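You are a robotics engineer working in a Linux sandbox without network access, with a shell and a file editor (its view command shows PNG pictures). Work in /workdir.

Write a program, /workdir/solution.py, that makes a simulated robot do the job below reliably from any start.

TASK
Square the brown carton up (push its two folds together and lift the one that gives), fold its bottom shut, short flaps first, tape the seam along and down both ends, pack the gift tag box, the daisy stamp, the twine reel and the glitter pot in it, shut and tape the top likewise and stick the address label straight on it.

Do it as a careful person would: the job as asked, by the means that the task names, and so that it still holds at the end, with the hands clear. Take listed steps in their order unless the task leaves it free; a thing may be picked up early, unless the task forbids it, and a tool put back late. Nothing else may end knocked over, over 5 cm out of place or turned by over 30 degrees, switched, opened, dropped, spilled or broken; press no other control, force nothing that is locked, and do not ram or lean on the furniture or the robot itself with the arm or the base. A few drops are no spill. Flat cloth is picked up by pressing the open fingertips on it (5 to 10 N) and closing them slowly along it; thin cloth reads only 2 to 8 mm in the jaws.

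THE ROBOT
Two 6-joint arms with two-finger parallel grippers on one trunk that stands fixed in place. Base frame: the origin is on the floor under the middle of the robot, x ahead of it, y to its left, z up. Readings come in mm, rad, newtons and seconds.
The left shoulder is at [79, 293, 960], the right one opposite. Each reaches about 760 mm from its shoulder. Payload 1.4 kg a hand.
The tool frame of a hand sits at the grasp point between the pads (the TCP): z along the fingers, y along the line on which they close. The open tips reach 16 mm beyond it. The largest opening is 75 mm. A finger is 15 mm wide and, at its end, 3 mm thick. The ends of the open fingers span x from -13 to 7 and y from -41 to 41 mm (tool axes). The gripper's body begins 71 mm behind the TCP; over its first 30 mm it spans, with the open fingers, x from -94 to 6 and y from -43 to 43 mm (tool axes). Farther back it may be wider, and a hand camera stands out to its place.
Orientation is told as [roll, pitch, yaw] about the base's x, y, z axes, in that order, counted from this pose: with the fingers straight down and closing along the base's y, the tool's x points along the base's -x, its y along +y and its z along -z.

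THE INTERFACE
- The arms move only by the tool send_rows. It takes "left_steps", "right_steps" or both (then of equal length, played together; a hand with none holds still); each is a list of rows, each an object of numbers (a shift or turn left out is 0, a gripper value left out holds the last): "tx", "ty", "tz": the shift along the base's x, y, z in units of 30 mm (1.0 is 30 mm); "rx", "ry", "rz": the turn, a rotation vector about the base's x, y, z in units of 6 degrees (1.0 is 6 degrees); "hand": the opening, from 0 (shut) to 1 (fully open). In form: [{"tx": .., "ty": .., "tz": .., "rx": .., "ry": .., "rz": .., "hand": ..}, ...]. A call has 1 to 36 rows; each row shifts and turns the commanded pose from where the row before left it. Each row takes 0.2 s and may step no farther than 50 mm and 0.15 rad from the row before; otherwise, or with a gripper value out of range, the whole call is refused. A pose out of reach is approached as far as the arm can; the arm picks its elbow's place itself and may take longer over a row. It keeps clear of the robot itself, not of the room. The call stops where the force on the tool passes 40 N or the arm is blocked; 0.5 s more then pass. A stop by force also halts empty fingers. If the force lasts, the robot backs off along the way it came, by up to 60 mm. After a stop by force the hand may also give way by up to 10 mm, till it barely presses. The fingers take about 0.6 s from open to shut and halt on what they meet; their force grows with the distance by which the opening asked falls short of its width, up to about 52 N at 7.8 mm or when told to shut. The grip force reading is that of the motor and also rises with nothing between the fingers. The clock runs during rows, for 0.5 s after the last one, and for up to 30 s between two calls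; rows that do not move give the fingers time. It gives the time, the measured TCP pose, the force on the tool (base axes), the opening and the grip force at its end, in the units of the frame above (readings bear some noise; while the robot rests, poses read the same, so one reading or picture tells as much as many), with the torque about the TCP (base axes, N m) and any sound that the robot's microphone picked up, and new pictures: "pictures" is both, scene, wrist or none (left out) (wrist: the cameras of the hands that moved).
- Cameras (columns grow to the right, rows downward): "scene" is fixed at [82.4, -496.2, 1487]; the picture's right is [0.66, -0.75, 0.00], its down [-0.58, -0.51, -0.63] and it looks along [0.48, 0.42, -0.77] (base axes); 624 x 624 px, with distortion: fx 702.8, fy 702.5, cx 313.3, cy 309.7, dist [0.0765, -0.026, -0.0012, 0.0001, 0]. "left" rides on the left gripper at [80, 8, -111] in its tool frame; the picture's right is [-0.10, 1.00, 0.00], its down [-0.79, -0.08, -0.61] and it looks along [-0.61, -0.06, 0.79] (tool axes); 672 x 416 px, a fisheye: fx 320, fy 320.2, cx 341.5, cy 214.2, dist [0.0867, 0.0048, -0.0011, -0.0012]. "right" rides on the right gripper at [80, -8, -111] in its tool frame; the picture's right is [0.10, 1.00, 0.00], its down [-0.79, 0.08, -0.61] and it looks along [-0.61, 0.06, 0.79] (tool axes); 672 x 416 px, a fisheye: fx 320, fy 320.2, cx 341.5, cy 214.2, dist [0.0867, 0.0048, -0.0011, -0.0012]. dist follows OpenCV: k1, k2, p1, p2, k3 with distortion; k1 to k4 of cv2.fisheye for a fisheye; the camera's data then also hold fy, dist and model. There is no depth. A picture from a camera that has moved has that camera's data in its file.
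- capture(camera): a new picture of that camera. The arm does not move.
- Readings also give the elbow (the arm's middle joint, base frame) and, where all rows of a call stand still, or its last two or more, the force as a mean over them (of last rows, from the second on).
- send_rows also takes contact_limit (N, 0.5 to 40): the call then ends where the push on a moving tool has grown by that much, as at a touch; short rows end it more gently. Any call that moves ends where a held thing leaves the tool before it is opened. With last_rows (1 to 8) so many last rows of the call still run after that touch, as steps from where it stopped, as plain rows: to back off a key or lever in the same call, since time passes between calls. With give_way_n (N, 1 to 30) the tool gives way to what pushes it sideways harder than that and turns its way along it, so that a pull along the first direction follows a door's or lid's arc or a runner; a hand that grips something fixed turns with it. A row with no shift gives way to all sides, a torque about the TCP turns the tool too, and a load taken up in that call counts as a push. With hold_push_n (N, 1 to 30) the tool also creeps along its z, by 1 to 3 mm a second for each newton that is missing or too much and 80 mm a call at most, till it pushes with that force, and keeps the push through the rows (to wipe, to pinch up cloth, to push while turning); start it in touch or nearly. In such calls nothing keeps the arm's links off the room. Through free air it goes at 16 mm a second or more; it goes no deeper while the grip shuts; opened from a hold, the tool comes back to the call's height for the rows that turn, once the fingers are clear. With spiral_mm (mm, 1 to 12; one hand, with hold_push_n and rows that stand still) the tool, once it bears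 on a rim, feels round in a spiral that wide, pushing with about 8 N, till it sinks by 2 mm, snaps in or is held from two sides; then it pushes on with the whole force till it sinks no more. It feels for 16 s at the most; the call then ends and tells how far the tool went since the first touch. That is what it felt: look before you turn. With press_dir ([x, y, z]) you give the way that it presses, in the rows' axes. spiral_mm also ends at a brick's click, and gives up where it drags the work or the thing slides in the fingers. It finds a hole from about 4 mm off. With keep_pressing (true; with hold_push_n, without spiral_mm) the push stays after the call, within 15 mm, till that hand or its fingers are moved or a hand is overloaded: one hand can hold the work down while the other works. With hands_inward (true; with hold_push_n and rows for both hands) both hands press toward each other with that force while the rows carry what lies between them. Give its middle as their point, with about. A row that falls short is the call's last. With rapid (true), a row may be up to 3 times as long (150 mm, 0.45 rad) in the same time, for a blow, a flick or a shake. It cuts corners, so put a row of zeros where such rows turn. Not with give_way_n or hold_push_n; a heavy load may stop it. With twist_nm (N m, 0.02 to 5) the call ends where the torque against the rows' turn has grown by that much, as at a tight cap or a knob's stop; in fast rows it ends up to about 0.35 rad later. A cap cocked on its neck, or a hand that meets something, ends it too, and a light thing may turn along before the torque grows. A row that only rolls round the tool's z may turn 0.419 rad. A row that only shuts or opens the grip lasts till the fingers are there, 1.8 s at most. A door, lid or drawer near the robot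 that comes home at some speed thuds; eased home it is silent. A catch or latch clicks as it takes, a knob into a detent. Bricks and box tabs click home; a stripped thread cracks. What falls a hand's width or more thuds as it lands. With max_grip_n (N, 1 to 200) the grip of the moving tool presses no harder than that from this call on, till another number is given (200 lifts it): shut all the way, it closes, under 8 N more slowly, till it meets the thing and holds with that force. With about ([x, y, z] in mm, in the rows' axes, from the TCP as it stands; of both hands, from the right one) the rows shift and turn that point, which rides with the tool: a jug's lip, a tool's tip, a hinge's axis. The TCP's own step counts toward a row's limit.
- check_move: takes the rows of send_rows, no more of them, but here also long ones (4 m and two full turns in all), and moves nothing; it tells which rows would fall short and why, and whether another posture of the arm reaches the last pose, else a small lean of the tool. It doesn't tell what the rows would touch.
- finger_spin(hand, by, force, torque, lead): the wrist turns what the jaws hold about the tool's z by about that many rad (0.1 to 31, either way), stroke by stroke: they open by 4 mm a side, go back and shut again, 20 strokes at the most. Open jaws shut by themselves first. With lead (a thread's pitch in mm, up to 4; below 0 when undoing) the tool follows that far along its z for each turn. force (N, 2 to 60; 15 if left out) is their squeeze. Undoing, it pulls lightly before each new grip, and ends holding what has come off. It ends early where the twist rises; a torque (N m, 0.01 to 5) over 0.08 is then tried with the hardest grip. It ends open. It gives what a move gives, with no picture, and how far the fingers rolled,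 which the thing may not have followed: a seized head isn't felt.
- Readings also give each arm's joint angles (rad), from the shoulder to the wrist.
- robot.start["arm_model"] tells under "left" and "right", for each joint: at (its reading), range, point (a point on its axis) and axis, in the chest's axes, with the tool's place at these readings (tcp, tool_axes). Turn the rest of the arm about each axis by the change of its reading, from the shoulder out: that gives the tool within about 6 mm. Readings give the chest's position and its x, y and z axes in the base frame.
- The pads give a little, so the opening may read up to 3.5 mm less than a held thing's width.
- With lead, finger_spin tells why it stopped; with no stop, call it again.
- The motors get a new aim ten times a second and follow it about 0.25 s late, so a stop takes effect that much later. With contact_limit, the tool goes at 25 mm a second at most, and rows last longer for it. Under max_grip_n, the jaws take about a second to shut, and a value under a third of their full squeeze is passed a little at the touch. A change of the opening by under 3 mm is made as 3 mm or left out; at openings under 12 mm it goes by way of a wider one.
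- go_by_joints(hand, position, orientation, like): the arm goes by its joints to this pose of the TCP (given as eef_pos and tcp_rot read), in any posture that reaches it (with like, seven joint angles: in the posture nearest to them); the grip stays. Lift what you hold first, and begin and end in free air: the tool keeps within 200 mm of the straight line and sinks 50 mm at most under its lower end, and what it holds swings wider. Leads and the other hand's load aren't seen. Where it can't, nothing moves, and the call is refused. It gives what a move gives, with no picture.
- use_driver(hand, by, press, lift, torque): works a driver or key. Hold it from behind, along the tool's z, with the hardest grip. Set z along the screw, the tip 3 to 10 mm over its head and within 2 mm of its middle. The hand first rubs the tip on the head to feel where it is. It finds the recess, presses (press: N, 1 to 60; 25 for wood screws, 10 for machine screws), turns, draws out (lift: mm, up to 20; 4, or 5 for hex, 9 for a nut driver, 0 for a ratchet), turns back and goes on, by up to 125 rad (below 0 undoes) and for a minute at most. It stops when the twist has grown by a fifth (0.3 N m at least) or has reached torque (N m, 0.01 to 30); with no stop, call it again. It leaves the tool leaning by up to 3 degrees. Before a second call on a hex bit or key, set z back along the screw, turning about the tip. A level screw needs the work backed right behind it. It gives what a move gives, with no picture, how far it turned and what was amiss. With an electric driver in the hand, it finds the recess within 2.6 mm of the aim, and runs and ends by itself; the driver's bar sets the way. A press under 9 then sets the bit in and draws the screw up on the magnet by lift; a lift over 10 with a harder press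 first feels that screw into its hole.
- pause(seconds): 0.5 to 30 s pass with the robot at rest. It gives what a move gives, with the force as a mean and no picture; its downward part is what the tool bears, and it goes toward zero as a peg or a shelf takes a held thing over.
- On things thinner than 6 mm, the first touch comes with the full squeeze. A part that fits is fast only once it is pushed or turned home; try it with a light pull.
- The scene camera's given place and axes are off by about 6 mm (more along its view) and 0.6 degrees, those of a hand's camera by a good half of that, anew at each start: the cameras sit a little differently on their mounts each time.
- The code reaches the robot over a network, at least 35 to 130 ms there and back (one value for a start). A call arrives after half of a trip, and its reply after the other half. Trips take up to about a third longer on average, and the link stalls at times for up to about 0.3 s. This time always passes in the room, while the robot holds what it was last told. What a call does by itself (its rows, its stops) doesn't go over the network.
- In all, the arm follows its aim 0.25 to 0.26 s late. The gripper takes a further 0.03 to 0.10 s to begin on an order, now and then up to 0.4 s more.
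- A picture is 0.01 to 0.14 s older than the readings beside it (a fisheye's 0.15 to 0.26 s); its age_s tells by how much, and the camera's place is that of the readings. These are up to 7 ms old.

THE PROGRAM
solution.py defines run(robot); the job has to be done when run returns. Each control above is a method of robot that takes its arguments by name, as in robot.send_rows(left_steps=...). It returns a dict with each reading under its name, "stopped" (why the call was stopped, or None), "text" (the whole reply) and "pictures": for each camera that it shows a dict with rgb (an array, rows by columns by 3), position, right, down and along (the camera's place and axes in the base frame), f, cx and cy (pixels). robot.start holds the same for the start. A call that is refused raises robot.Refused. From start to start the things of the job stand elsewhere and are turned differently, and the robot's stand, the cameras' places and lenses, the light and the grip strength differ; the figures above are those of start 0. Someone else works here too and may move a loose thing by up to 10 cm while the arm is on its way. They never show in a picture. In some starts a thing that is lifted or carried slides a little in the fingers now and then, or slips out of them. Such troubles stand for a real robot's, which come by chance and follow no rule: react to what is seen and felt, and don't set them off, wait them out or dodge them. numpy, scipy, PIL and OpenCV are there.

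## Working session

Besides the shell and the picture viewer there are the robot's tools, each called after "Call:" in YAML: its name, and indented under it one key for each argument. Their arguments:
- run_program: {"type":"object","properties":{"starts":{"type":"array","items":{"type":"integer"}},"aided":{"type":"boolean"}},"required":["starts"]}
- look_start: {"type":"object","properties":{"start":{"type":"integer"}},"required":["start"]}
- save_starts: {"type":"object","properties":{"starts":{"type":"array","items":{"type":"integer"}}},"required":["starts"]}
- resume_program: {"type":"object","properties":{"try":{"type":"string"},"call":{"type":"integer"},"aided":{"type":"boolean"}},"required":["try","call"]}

Start 0 reads:
t: 0.0
left_eef_pos: [354.5, 172.4, 956.5]
left_tcp_rot: [-0.008, 0.0, -0.004]
left_wrist_force: [0.4, -0.1, 0.3]
left_torque: [0.01, 0.0, 0.01]
left_gripper_width: 75.0
left_grasp_force: 0.0
left_joint angles: [0.356, 0.344, 0.0, 1.515, 1.279, 1.562, 0.354]
left_elbow: [161.9, 262.0, 1209.0]
right_eef_pos: [254.7, -94.1, 1007.7]
right_tcp_rot: [0.011, 0.002, 0.004]
right_wrist_force: [0.1, 0.8, -0.1]
right_torque: [0.0, 0.06, 0.04]
right_gripper_width: 75.0
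right_grasp_force: 0.0
right_joint angles: [0.707, 0.166, 0.0, 1.538, 1.433, 1.56, 0.703]
right_elbow: [108.0, -258.9, 1219.9]
chest position: [-0.1, -0.0, 960.0]
chest axes: [[1.0, -0.0004, 0.0], [0.0004, 1.0, 0.0], [0.0, 0.0, 1.0]]
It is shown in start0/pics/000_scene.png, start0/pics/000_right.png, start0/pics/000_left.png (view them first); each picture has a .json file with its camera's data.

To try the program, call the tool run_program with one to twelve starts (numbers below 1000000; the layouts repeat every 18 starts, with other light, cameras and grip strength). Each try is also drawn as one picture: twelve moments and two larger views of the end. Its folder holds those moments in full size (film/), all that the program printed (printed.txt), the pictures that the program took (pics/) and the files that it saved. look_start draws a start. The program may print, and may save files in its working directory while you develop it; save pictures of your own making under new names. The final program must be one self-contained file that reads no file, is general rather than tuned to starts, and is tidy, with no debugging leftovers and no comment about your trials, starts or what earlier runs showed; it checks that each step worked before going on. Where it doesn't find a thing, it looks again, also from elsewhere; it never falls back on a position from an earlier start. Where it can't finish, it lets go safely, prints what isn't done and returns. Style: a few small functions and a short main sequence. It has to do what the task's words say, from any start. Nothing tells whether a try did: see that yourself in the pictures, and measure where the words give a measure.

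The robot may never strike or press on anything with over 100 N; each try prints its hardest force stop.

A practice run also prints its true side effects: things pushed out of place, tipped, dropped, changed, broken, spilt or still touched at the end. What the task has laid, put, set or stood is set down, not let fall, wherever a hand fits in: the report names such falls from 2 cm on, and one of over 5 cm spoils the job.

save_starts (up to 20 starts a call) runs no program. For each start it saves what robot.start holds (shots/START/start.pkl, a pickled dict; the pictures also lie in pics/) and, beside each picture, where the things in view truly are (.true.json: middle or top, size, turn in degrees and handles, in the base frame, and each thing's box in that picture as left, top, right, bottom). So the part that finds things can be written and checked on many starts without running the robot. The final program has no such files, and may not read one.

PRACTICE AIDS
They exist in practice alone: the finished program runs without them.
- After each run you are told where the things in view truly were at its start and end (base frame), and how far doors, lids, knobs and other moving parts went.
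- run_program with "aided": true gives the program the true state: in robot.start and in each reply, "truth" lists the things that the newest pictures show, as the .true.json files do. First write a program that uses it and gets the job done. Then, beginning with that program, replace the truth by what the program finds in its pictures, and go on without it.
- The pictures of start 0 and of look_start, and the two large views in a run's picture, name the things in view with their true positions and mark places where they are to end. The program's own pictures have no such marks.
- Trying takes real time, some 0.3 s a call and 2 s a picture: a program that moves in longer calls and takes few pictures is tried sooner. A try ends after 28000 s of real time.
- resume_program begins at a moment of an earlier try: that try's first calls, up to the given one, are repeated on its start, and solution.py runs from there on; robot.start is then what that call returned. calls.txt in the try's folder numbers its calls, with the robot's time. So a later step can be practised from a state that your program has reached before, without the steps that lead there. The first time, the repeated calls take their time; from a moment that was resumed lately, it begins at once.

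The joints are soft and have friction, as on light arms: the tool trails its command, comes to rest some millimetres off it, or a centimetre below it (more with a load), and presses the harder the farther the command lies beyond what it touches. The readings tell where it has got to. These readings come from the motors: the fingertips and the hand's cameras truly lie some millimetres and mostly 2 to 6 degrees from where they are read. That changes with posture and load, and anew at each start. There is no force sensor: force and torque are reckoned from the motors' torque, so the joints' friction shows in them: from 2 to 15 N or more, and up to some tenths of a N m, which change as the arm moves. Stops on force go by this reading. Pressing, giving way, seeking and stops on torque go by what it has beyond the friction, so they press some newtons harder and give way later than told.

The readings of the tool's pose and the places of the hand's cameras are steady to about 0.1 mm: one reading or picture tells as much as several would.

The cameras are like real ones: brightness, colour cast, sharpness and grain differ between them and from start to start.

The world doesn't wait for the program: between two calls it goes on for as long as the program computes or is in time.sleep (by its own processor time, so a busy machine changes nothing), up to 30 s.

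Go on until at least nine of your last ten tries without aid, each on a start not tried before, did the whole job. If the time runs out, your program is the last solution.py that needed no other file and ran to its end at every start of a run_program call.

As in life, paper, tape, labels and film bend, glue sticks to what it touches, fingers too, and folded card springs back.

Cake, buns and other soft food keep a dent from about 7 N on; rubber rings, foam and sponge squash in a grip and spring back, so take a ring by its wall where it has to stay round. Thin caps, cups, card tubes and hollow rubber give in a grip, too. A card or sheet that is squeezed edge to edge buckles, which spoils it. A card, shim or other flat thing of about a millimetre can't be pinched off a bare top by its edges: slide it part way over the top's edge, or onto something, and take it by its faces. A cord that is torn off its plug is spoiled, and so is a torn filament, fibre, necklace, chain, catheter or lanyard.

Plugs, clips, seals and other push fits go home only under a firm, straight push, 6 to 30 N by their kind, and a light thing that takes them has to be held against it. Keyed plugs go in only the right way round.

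```bash
cd /workdir; ls -laR . | head -50; cat start0/pics/*.json; nproc; free -g; python3 -V
```

```text
.:
total 16
drwxr-xr-x  4 agent agent 4096 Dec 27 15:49 .
drwxr-xr-x 22 root  root  4096 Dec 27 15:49 ..
drwxr-xr-x  2 agent agent 4096 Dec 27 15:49 pics
drwxr-xr-x  3 agent agent 4096 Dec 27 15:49 start0

./pics:
total 8
drwxr-xr-x 2 agent agent 4096 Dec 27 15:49 .
drwxr-xr-x 4 agent agent 4096 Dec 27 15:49 ..

./start0:
total 12
drwxr-xr-x 3 agent agent 4096 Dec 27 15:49 .
drwxr-xr-x 4 agent agent 4096 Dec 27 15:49 ..
drwxr-xr-x 2 agent agent 4096 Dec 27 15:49 pics

./start0/pics:
total 1392
drwxr-xr-x 2 agent agent   4096 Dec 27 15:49 .
drwxr-xr-x 3 agent agent   4096 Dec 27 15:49 ..
-rw-r--r-- 1 agent agent    273 Jan  1  1970 000_left.json
-rw-r--r-- 1 agent agent 436317 Jan  1  1970 000_left.png
-rw-r--r-- 1 agent agent    273 Jan  1  1970 000_right.json
-rw-r--r-- 1 agent agent 380100 Jan  1  1970 000_right.png
-rw-r--r-- 1 agent agent    274 Jan  1  1970 000_scene.json
-rw-r--r-- 1 agent agent 584182 Jan  1  1970 000_scene.png
{"position": [274.4, 182.4, 1067.3], "right": [0.1011, 0.9948, -0.009], "down": [0.7869, -0.0744, 0.6127], "along": [0.6088, -0.069, -0.7903], "f": 320.0, "cx": 341.5, "cy": 214.2, "fy": 320.2, "dist": [0.0867, 0.0048, -0.0011, -0.0012], "model": "fisheye", "age_s": 0.175}{"position": [174.7, -103.5, 1118.3], "right": [-0.0994, 0.995, 0.0113], "down": [0.7886, 0.0718, 0.6108], "along": [0.6069, 0.0697, -0.7917], "f": 320.0, "cx": 341.5, "cy": 214.2, "fy": 320.2, "dist": [0.0867, 0.0048, -0.0011, -0.0012], "model": "fisheye", "age_s": 0.211}{"position": [82.4, -496.2, 1487.0], "right": [0.6618, -0.7497, 0.0], "down": [-0.5797, -0.5118, -0.6341], "along": [0.4753, 0.4196, -0.7733], "f": 702.8, "cx": 313.3, "cy": 309.7, "fy": 702.5, "dist":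 [0.0765, -0.026, -0.0012, 0.0001, 0], "model": "radial", "age_s": 0.104}2
               total        used        free      shared  buff/cache   available
Mem:               3           0           3           0           0           3
Swap:              0           0           0
Python 3.13.15
```

View /workdir/start0/pics/000_scene.png

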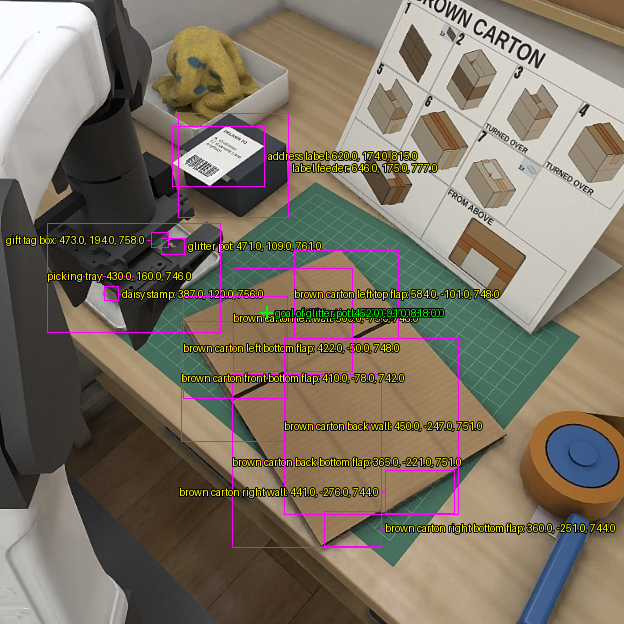

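View /workdir/start0/pics/000_left.png

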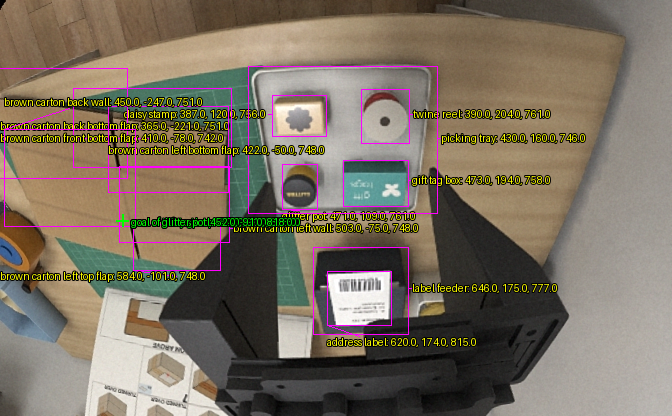

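View /workdir/start0/pics/000_right.png

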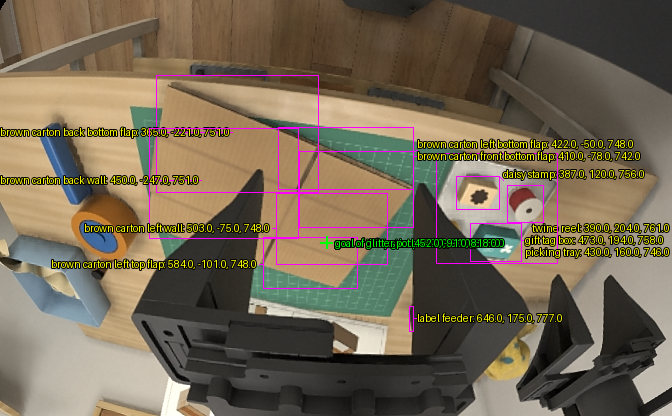

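Call:
save_starts:
  starts: [0,1,2,3,4,5,6,7,8,9,10,11,12,13,14,15,16,17]

```text
shots/0: start.pkl, pics/000_scene.true.json, pics/000_right.true.json, pics/000_left.true.json
shots/1: start.pkl, pics/000_scene.true.json, pics/000_right.true.json, pics/000_left.true.json
shots/2: start.pkl, pics/000_scene.true.json, pics/000_right.true.json, pics/000_left.true.json
shots/3: start.pkl, pics/000_scene.true.json, pics/000_right.true.json, pics/000_left.true.json
shots/4: start.pkl, pics/000_scene.true.json, pics/000_right.true.json, pics/000_left.true.json
shots/5: start.pkl, pics/000_scene.true.json, pics/000_right.true.json, pics/000_left.true.json
shots/6: start.pkl, pics/000_scene.true.json, pics/000_right.true.json, pics/000_left.true.json
shots/7: start.pkl, pics/000_scene.true.json, pics/000_right.true.json, pics/000_left.true.json
shots/8: start.pkl, pics/000_scene.true.json, pics/000_right.true.json, pics/000_left.true.json
shots/9: start.pkl, pics/000_scene.true.json, pics/000_right.true.json, pics/000_left.true.json
shots/10: start.pkl, pics/000_scene.true.json, pics/000_right.true.json, pics/000_left.true.json
shots/11: start.pkl, pics/000_scene.true.json, pics/000_right.true.json, pics/000_left.true.json
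shots/12: start.pkl, pics/000_scene.true.json, pics/000_right.true.json, pics/000_left.true.json
shots/13: start.pkl, pics/000_scene.true.json, pics/000_right.true.json, pics/000_left.true.json
shots/14: start.pkl, pics/000_scene.true.json, pics/000_right.true.json, pics/000_left.true.json
shots/15: start.pkl, pics/000_scene.true.json, pics/000_right.true.json, pics/000_left.true.json
shots/16: start.pkl, pics/000_scene.true.json, pics/000_right.true.json, pics/000_left.true.json
shots/17: start.pkl, pics/000_scene.true.json, pics/000_right.true.json, pics/000_left.true.json
```

Call:
look_start:
  start: 1

```text
t: 0.0
left_eef_pos: [288.7, 171.2, 1002.2]
left_tcp_rot: [0.007, -0.005, -0.003]
left_wrist_force: [-0.2, 0.9, -0.8]
left_torque: [0.04, 0.02, -0.02]
left_gripper_width: 75.0
left_grasp_force: 0.0
left_joint angles: [0.445, 0.113, 0.0, 1.616, 1.41, 1.58, 0.443]
left_elbow: [104.8, 277.9, 1222.1]
right_eef_pos: [303.6, -136.5, 992.6]
right_tcp_rot: [0.01, -0.001, 0.003]
right_wrist_force: [-0.1, 1.0, -0.3]
right_torque: [0.01, 0.0, 0.02]
right_gripper_width: 75.0
right_grasp_force: 0.0
right_joint angles: [0.513, 0.222, 0.0, 1.529, 1.388, 1.562, 0.51]
right_elbow: [127.9, -261.9, 1217.9]
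chest position: [-0.0, 0.0, 960.0]
chest axes: [[1.0, -0.0004, 0.0], [0.0004, 1.0, 0.0], [0.0, 0.0, 1.0]]
pictures: runs/002_start1/pics/000_scene.png, runs/002_start1/pics/000_right.png, runs/002_start1/pics/000_left.png
```

```bash
cd /workdir; ls -R shots/0 runs; python3 -c "
import pickle,json
d=pickle.load(open('shots/0/start.pkl','rb'))
for k,v in d.items():
    if k=='pictures':
        for c,p in v.items(): print(c,{a:(b if a!='rgb' else b.shape) for a,b in p.items()})
    else: print(k,':',v)
"; cat shots/0/pics/000_scene.true.json; pip list 2>/dev/null
```

```text
runs:
002_start1

runs/002_start1:
pics

runs/002_start1/pics:
000_left.json
000_left.png
000_right.json
000_right.png
000_scene.json
000_scene.png

shots/0:
pics
start.pkl

shots/0/pics:
000_left.json
000_left.png
000_left.true.json
000_right.json
000_right.png
000_right.true.json
000_scene.json
000_scene.png
000_scene.true.json
stopped : None
text : t: 0.0
left_eef_pos: [354.5, 172.4, 956.5]
left_tcp_rot: [-0.008, 0.0, -0.004]
left_wrist_force: [0.4, -0.1, 0.3]
left_torque: [0.01, 0.0, 0.01]
left_gripper_width: 75.0
left_grasp_force: 0.0
left_joint angles: [0.356, 0.344, 0.0, 1.515, 1.279, 1.562, 0.354]
left_elbow: [161.9, 262.0, 1209.0]
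right_eef_pos: [254.7, -94.1, 1007.7]
right_tcp_rot: [0.011, 0.002, 0.004]
right_wrist_force: [0.1, 0.8, -0.1]
right_torque: [0.0, 0.06, 0.04]
right_gripper_width: 75.0
right_grasp_force: 0.0
right_joint angles: [0.707, 0.166, 0.0, 1.538, 1.433, 1.56, 0.703]
right_elbow: [108.0, -258.9, 1219.9]
chest position: [-0.1, -0.0, 960.0]
chest axes: [[1.0, -0.0004, 0.0], [0.0004, 1.0, 0.0], [0.0, 0.0, 1.0]]
t : 0.0
left_eef_pos : [354.5, 172.4, 956.5]
left_tcp_rot : [-0.008, 0.0, -0.004]
left_wrist_force : [0.4, -0.1, 0.3]
left_torque : [0.01, 0.0, 0.01]
left_gripper_width : 75.0
left_grasp_force : 0.0
left_joint angles : [0.356, 0.344, 0.0, 1.515, 1.279, 1.562, 0.354]
left_elbow : [161.9, 262.0, 1209.0]
right_eef_pos : [254.7, -94.1, 1007.7]
right_tcp_rot : [0.011, 0.002, 0.004]
right_wrist_force : [0.1, 0.8, -0.1]
right_torque : [0.0, 0.06, 0.04]
right_gripper_width : 75.0
right_grasp_force : 0.0
right_joint angles : [0.707, 0.166, 0.0, 1.538, 1.433, 1.56, 0.703]
right_elbow : [108.0, -258.9, 1219.9]
chest position : [-0.1, -0.0, 960.0]
chest axes : [[1.0, -0.0004, 0.0], [0.0004, 1.0, 0.0], [0.0, 0.0, 1.0]]
scene {'position': array([  82.4, -496.2, 1487. ]), 'right': array([ 0.6618, -0.7497,  0.    ]), 'down': array([-0.5797, -0.5118, -0.6341]), 'along': array([ 0.4753,  0.4196, -0.7733]), 'f': 702.8, 'cx': 313.3, 'cy': 309.7, 'fy': 702.5, 'dist': array([ 0.0765, -0.026 , -0.0012,  0.0001,  0.    ]), 'model': 'radial', 'age_s': 0.104, 'rgb': (624, 624, 3)}
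right {'position': array([ 174.7, -103.5, 1118.3]), 'right': array([-0.0994,  0.995 ,  0.0113]), 'down': array([0.7886, 0.0718, 0.6108]), 'along': array([ 0.6069,  0.0697, -0.7917]), 'f': 320.0, 'cx': 341.5, 'cy': 214.2, 'fy': 320.2, 'dist': array([ 0.0867,  0.0048, -0.0011, -0.0012]), 'model': 'fisheye', 'age_s': 0.211, 'rgb': (416, 672, 3)}
left {'position': array([ 274.4,  182.4, 1067.3]), 'right': array([ 0.1011,  0.9948, -0.009 ]), 'down': array([ 0.7869, -0.0744,  0.6127]), 'along': array([ 0.6088, -0.069 , -0.7903]), 'f': 320.0, 'cx': 341.5, 'cy': 214.2, 'fy': 320.2, 'dist': array([ 0.0867,  0.0048, -0.0011, -0.0012]), 'model': 'fisheye', 'age_s': 0.175, 'rgb': (416, 672, 3)}
arm_model : {'left': {'at': [0.35675, 0.34313, 0.0, 1.51495, 1.28002, 1.56224, 0.35448], 'range': [[-2.58309, 3.01942], [-1.53589, 2.05949], [0.0, 0.0], [0.03491, 3.05433], [-1.53589, 1.53589], [0.03491, 3.10669], [-2.05949, 2.05949]], 'point': [[60.0, 300.0, -40.9], [78.7, 293.0, 0.0], [78.7, 293.0, 0.0], [161.9, 262.0, 248.6], [398.0, 174.0, 236.8], [435.3, 160.2, 162.9], [398.3, 173.6, 127.5]], 'axis': [[0.0, 0.0, -1.0], [0.3492, 0.9371, 0.0], [0.0, 0.0, 0.0], [0.3492, 0.9371, 0.0], [0.3492, 0.9371, 0.0], [0.9371, -0.3492, 0.0035], [-0.0003, 0.0093, 1.0]], 'slides': [False, False, False, False, False, False, False], 'tcp': [354.4, 172.5, -3.5], 'tool_axes': [[-1.0, 0.0023, -0.0003], [0.0023, 1.0, -0.0093], [0.0003, -0.0093, -1.0]]}, 'right': {'at': [0.70738, 0.16511, 0.0, 1.53729, 1.43361, 1.5612, 0.70424], 'range': [[-2.58309, 3.01942], [-1.53589, 2.05949], [0.0, 0.0], [0.03491, 3.05433], [-1.53589, 1.53589], [0.03491, 3.10669], [-2.05949, 2.05949]], 'point': [[60.0, -300.0, -40.9], [75.2, -287.0, 0.0], [75.2, -287.0, 0.0], [108.2, -258.8, 260.4], [298.7, -95.8, 287.8], [329.1, -69.9, 214.0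], [299.0, -95.2, 178.5]], 'axis': [[0.0, 0.0, 1.0], [-0.6499, 0.76, 0.0], [0.0, 0.0, 0.0], [-0.6499, 0.76, 0.0], [-0.6499, 0.76, 0.0], [-0.76, -0.6499, -0.0057], [-0.0019, 0.0111, -0.9999]], 'slides': [False, False, False, False, False, False, False], 'tcp': [254.8, -93.9, 47.6], 'tool_axes': [[-1.0, -0.0032, 0.0019], [-0.0032, 0.9999, 0.0111], [-0.0019, 0.0111, -0.9999]]}}
{"time_s": 0.0, "things": [{"name": "gift tag box", "centre": [473.0, 194.0, 758.0], "size": [70.0, 45.0, 28.0], "yaw": -92.0, "tilt": 0, "foot_top_z": [744.0, 772.0], "box": [151, 232, 168, 247]}, {"name": "brown carton inside", "top": [452.0, -91.0, 818.0], "size": [198.0, 138.0], "yaw": -107.0}, {"name": "daisy stamp", "centre": [387.0, 120.0, 756.0], "size": [50.0, 36.0, 25.0], "yaw": -92.0, "tilt": 0, "foot_top_z": [744.0, 769.0], "box": [104, 286, 118, 300]}, {"name": "twine reel", "centre": [390.0, 204.0, 761.0], "size": [44.0, 44.0, 34.0], "yaw": -92.0, "tilt": 0, "foot_top_z": [744.0, 778.0]}, {"name": "glitter pot", "centre": [471.0, 109.0, 761.0], "size": [40.0, 40.0, 34.0], "yaw": -92.0, "tilt": 0, "foot_top_z": [744.0, 778.0], "box": [161, 238, 184, 254]}, {"name": "address label", "centre": [620.0, 174.0, 815.0], "size": [76.0, 114.0, 0.0], "yaw": -88.0, "tilt": 0, "foot_top_z": [814.0, 816.0], "box": [172, 126, 264, 186]}, {"name": "picking tray", "centre": [430.0, 160.0, 746.0], "size": [180.0, 180.0, 12.0], "yaw": -92.0, "tilt": 0, "foot_top_z": [740.0, 752.0], "box": [47, 223, 220, 332]}, {"name": "brown carton back bottom flap", "centre": [365.0, -221.0, 751.0], "handles": [[327.0, -245.0, 751.0]], "moves": "turns", "axis": [-0.3, -0.96, 0.0], "pivot": [402.0, -232.0, 751.0], "now": 0.0, "shut_open": [90.0, 0.0], "box": [232, 374, 381, 547]}, {"name": "brown carton front bottom flap",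 "centre": [410.0, -78.0, 742.0], "handles": [[391.0, -37.0, 742.0]], "moves": "turns", "axis": [0.3, 0.96, 0.0], "pivot": [446.0, -89.0, 742.0], "now": 0.0, "shut_open": [90.0, 0.0], "box": [181, 321, 285, 441]}, {"name": "brown carton left bottom flap", "centre": [422.0, -50.0, 748.0], "handles": [[387.0, -64.0, 749.0]], "moves": "turns", "axis": [-0.3, -0.95, 0.03], "pivot": [459.0, -62.0, 748.0], "now": 0.0, "shut_open": [90.0, 0.0], "box": [183, 296, 287, 398]}, {"name": "brown carton right bottom flap", "centre": [360.0, -251.0, 744.0], "handles": [[339.0, -219.0, 744.0]], "moves": "turns", "axis": [0.3, 0.95, -0.03], "pivot": [396.0, -262.0, 744.0], "now": -0.0, "shut_open": [90.0, 0.0], "box": [324, 511, 381, 546]}, {"name": "label feeder", "centre": [646.0, 175.0, 777.0], "size": [120.0, 118.0, 75.0], "yaw": -88.0, "tilt": 0, "foot_top_z": [740.0, 815.0], "box": [178, 113, 288, 217]}, {"name": "brown carton back wall", "centre": [450.0, -247.0, 751.0], "moves": "turns", "axis": [-0.96, 0.3, 0.0], "pivot": [419.0, -348.0, 749.0], "now": 178.0, "shut_open": [90.0, 0.0], "box": [284, 338, 458, 514]}, {"name": "brown carton left wall", "centre": [503.0, -75.0, 748.0], "moves": "turns", "axis": [-0.96, 0.3, 0.0], "pivot": [481.0, -147.0, 749.0], "now": 2.0, "shut_open": [90.0, 0.0], "box": [233, 268, 352, 371]}, {"name": "brown carton right wall", "centre": [441.0, -276.0, 744.0], "moves": "turns", "axis": [-0.96, 0.3, 0.0], "pivot": [463.0, -205.0, 743.0], "now": 2.0, "shut_open": [90.0, 0.0], "box": [385, 470, 454, 513]}, {"name": "brown carton left top flap", "centre": [584.0, -101.0, 748.0], "handles": [[613.0, -109.0, 748.0]], "moves": "turns", "axis": [0.3, 0.95, -0.03], "pivot": [548.0, -89.0, 748.0], "now": 0.0, "shut_open": [90.0, 0.0], "box": [294, 250, 398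, 338]}]}
```

```bash
cd /workdir; python3 -c "
import json
for s in [0,1]:
  seen={}
  for c in ['scene','left','right']:
    for t in json.load(open(f'shots/{s}/pics/000_{c}.true.json'))['things']:
        t.pop('box',None); seen[t['name']]=t
  for k,v in seen.items(): print(v)
  print()
"
python3 -c "
import pickle,cv2,numpy as np
ims=[pickle.load(open(f'/workdir/shots/{s}/start.pkl','rb'))['pictures']['scene']['rgb'] for s in range(18)]
import os; os.makedirs('v',exist_ok=True)
for k in range(2):
    g=np.vstack([np.hstack(ims[k*9+r*3:k*9+r*3+3]) for r in range(3)])
    cv2.imwrite(f'v/scenes{k}.png',g[...,::-1])
"; python3 -c "import numpy,scipy,cv2,PIL;print(numpy.__version__,scipy.__version__,cv2.__version__,PIL.__version__)"; python3 -c "import matplotlib"; python3 -c "import mujoco"; python3 -c "import torch"; which gcc g++ cc
```

```text
{'name': 'gift tag box', 'centre': [473.0, 194.0, 758.0], 'size': [70.0, 45.0, 28.0], 'yaw': -92.0, 'tilt': 0, 'foot_top_z': [744.0, 772.0]}
{'name': 'brown carton inside', 'top': [452.0, -91.0, 818.0], 'size': [198.0, 138.0], 'yaw': -107.0}
{'name': 'daisy stamp', 'centre': [387.0, 120.0, 756.0], 'size': [50.0, 36.0, 25.0], 'yaw': -92.0, 'tilt': 0, 'foot_top_z': [744.0, 769.0]}
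{'name': 'twine reel', 'centre': [390.0, 204.0, 761.0], 'size': [44.0, 44.0, 34.0], 'yaw': -92.0, 'tilt': 0, 'foot_top_z': [744.0, 778.0]}
{'name': 'glitter pot', 'centre': [471.0, 109.0, 761.0], 'size': [40.0, 40.0, 34.0], 'yaw': -92.0, 'tilt': 0, 'foot_top_z': [744.0, 778.0]}
{'name': 'address label', 'centre': [620.0, 174.0, 815.0], 'size': [76.0, 114.0, 0.0], 'yaw': -88.0, 'tilt': 0, 'foot_top_z': [814.0, 816.0]}
{'name': 'picking tray', 'centre': [430.0, 160.0, 746.0], 'size': [180.0, 180.0, 12.0], 'yaw': -92.0, 'tilt': 0, 'foot_top_z': [740.0, 752.0]}
{'name': 'brown carton back bottom flap', 'centre': [365.0, -221.0, 751.0], 'handles': [[327.0, -245.0, 751.0]], 'moves': 'turns', 'axis': [-0.3, -0.96, 0.0], 'pivot': [402.0, -232.0, 751.0], 'now': 0.0, 'shut_open': [90.0, 0.0]}
{'name': 'brown carton front bottom flap', 'centre': [410.0, -78.0, 742.0], 'handles': [[391.0, -37.0, 742.0]], 'moves': 'turns', 'axis': [0.3, 0.96, 0.0], 'pivot': [446.0, -89.0, 742.0], 'now': 0.0, 'shut_open': [90.0, 0.0]}
{'name': 'brown carton left bottom flap', 'centre': [422.0, -50.0, 748.0], 'handles': [[387.0, -64.0, 749.0]], 'moves': 'turns', 'axis': [-0.3, -0.95, 0.03], 'pivot': [459.0, -62.0, 748.0], 'now': 0.0, 'shut_open': [90.0, 0.0]}
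{'name': 'brown carton right bottom flap', 'centre': [360.0, -251.0, 744.0], 'handles': [[339.0, -219.0, 744.0]], 'moves': 'turns', 'axis': [0.3, 0.95, -0.03], 'pivot': [396.0, -262.0, 744.0], 'now': -0.0, 'shut_open': [90.0, 0.0]}
{'name': 'label feeder', 'centre': [646.0, 175.0, 777.0], 'size': [120.0, 118.0, 75.0], 'yaw': -88.0, 'tilt': 0, 'foot_top_z': [740.0, 815.0]}
{'name': 'brown carton back wall', 'centre': [450.0, -247.0, 751.0], 'moves': 'turns', 'axis': [-0.96, 0.3, 0.0], 'pivot': [419.0, -348.0, 749.0], 'now': 178.0, 'shut_open': [90.0, 0.0]}
{'name': 'brown carton left wall', 'centre': [503.0, -75.0, 748.0], 'moves': 'turns', 'axis': [-0.96, 0.3, 0.0], 'pivot': [481.0, -147.0, 749.0], 'now': 2.0, 'shut_open': [90.0, 0.0]}
{'name': 'brown carton right wall', 'centre': [441.0, -276.0, 744.0], 'moves': 'turns', 'axis': [-0.96, 0.3, 0.0], 'pivot': [463.0, -205.0, 743.0], 'now': 2.0, 'shut_open': [90.0, 0.0]}
{'name': 'brown carton left top flap', 'centre': [584.0, -101.0, 748.0], 'handles': [[613.0, -109.0, 748.0]], 'moves': 'turns', 'axis': [0.3, 0.95, -0.03], 'pivot': [548.0, -89.0, 748.0], 'now': 0.0, 'shut_open': [90.0, 0.0]}

{'name': 'brown carton', 'centre': [378.0, -112.0, 742.0], 'size': [210.0, 101.0, 4.0], 'yaw': -97.0, 'tilt': 0, 'foot_top_z': [740.0, 743.0]}
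{'name': 'gift tag box', 'centre': [372.0, 210.0, 758.0], 'size': [70.0, 45.0, 28.0], 'yaw': -90.0, 'tilt': 0, 'foot_top_z': [744.0, 772.0]}
{'name': 'brown carton inside', 'top': [334.0, -106.0, 818.0], 'size': [198.0, 138.0], 'yaw': -97.0}
{'name': 'daisy stamp', 'centre': [288.0, 133.0, 756.0], 'size': [50.0, 36.0, 25.0], 'yaw': -90.0, 'tilt': 0, 'foot_top_z': [744.0, 769.0]}
{'name': 'twine reel', 'centre': [288.0, 217.0, 761.0], 'size': [44.0, 44.0, 34.0], 'yaw': -90.0, 'tilt': 0, 'foot_top_z': [744.0, 778.0]}
{'name': 'glitter pot', 'centre': [372.0, 125.0, 761.0], 'size': [40.0, 40.0, 34.0], 'yaw': -90.0, 'tilt': 0, 'foot_top_z': [744.0, 778.0]}
{'name': 'address label', 'centre': [505.0, 145.0, 815.0], 'size': [76.0, 114.0, 0.0], 'yaw': -94.0, 'tilt': 0, 'foot_top_z': [814.0, 816.0]}
{'name': 'brown carton left bottom flap', 'centre': [297.0, -72.0, 748.0], 'handles': [[265.0, -92.0, 749.0]], 'moves': 'turns', 'axis': [-0.12, -0.99, 0.03], 'pivot': [335.0, -76.0, 748.0], 'now': 0.0, 'shut_open': [90.0, 0.0]}
{'name': 'brown carton front bottom flap', 'centre': [290.0, -101.0, 742.0], 'handles': [[264.0, -64.0, 742.0]], 'moves': 'turns', 'axis': [0.12, 0.99, 0.0], 'pivot': [327.0, -106.0, 742.0], 'now': 0.0, 'shut_open': [90.0, 0.0]}
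{'name': 'picking tray', 'centre': [330.0, 175.0, 746.0], 'size': [180.0, 180.0, 12.0], 'yaw': -90.0, 'tilt': 0, 'foot_top_z': [740.0, 752.0]}
{'name': 'brown carton left wall', 'centre': [381.0, -82.0, 748.0], 'moves': 'turns', 'axis': [-0.99, 0.12, 0.0], 'pivot': [373.0, -156.0, 749.0], 'now': 2.0, 'shut_open': [90.0, 0.0]}
{'name': 'brown carton back bottom flap', 'centre': [272.0, -250.0, 751.0], 'handles': [[239.0, -281.0, 751.0]], 'moves': 'turns', 'axis': [-0.12, -0.99, 0.0], 'pivot': [310.0, -255.0, 751.0], 'now': 0.0, 'shut_open': [90.0, 0.0]}
{'name': 'brown carton back wall', 'centre': [360.0, -261.0, 751.0], 'moves': 'turns', 'axis': [-0.99, 0.12, 0.0], 'pivot': [348.0, -365.0, 749.0], 'now': 178.0, 'shut_open': [90.0, 0.0]}
{'name': 'brown carton right bottom flap', 'centre': [273.0, -281.0, 744.0], 'handles': [[246.0, -253.0, 744.0]], 'moves': 'turns', 'axis': [0.12, 0.99, -0.03], 'pivot': [311.0, -285.0, 744.0], 'now': -0.0, 'shut_open': [90.0, 0.0]}
{'name': 'brown carton right wall', 'centre': [357.0, -291.0, 744.0], 'moves': 'turns', 'axis': [-0.99, 0.12, 0.0], 'pivot': [366.0, -216.0, 743.0], 'now': 2.0, 'shut_open': [90.0, 0.0]}
{'name': 'brown carton left top flap', 'centre': [466.0, -92.0, 748.0], 'handles': [[495.0, -95.0, 748.0]], 'moves': 'turns', 'axis': [0.12, 0.99, -0.03], 'pivot': [428.0, -87.0, 748.0], 'now': 0.0, 'shut_open': [90.0, 0.0]}

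2.3.5 1.16.1 4.12.0 12.3.0Traceback (most recent call last):
  File "<string>", line 1, in <module>
    import matplotlib
ModuleNotFoundError: No module named 'matplotlib'
Traceback (most recent call last):
  File "<string>", line 1, in <module>
    import torch
ModuleNotFoundError: No module named 'torch'
which: no gcc in (/usr/local/sbin:/usr/local/bin:/usr/sbin:/usr/bin:/sbin:/bin)
which: no g++ in (/usr/local/sbin:/usr/local/bin:/usr/sbin:/usr/bin:/sbin:/bin)
which: no cc in (/usr/local/sbin:/usr/local/bin:/usr/sbin:/usr/bin:/sbin:/bin)
```

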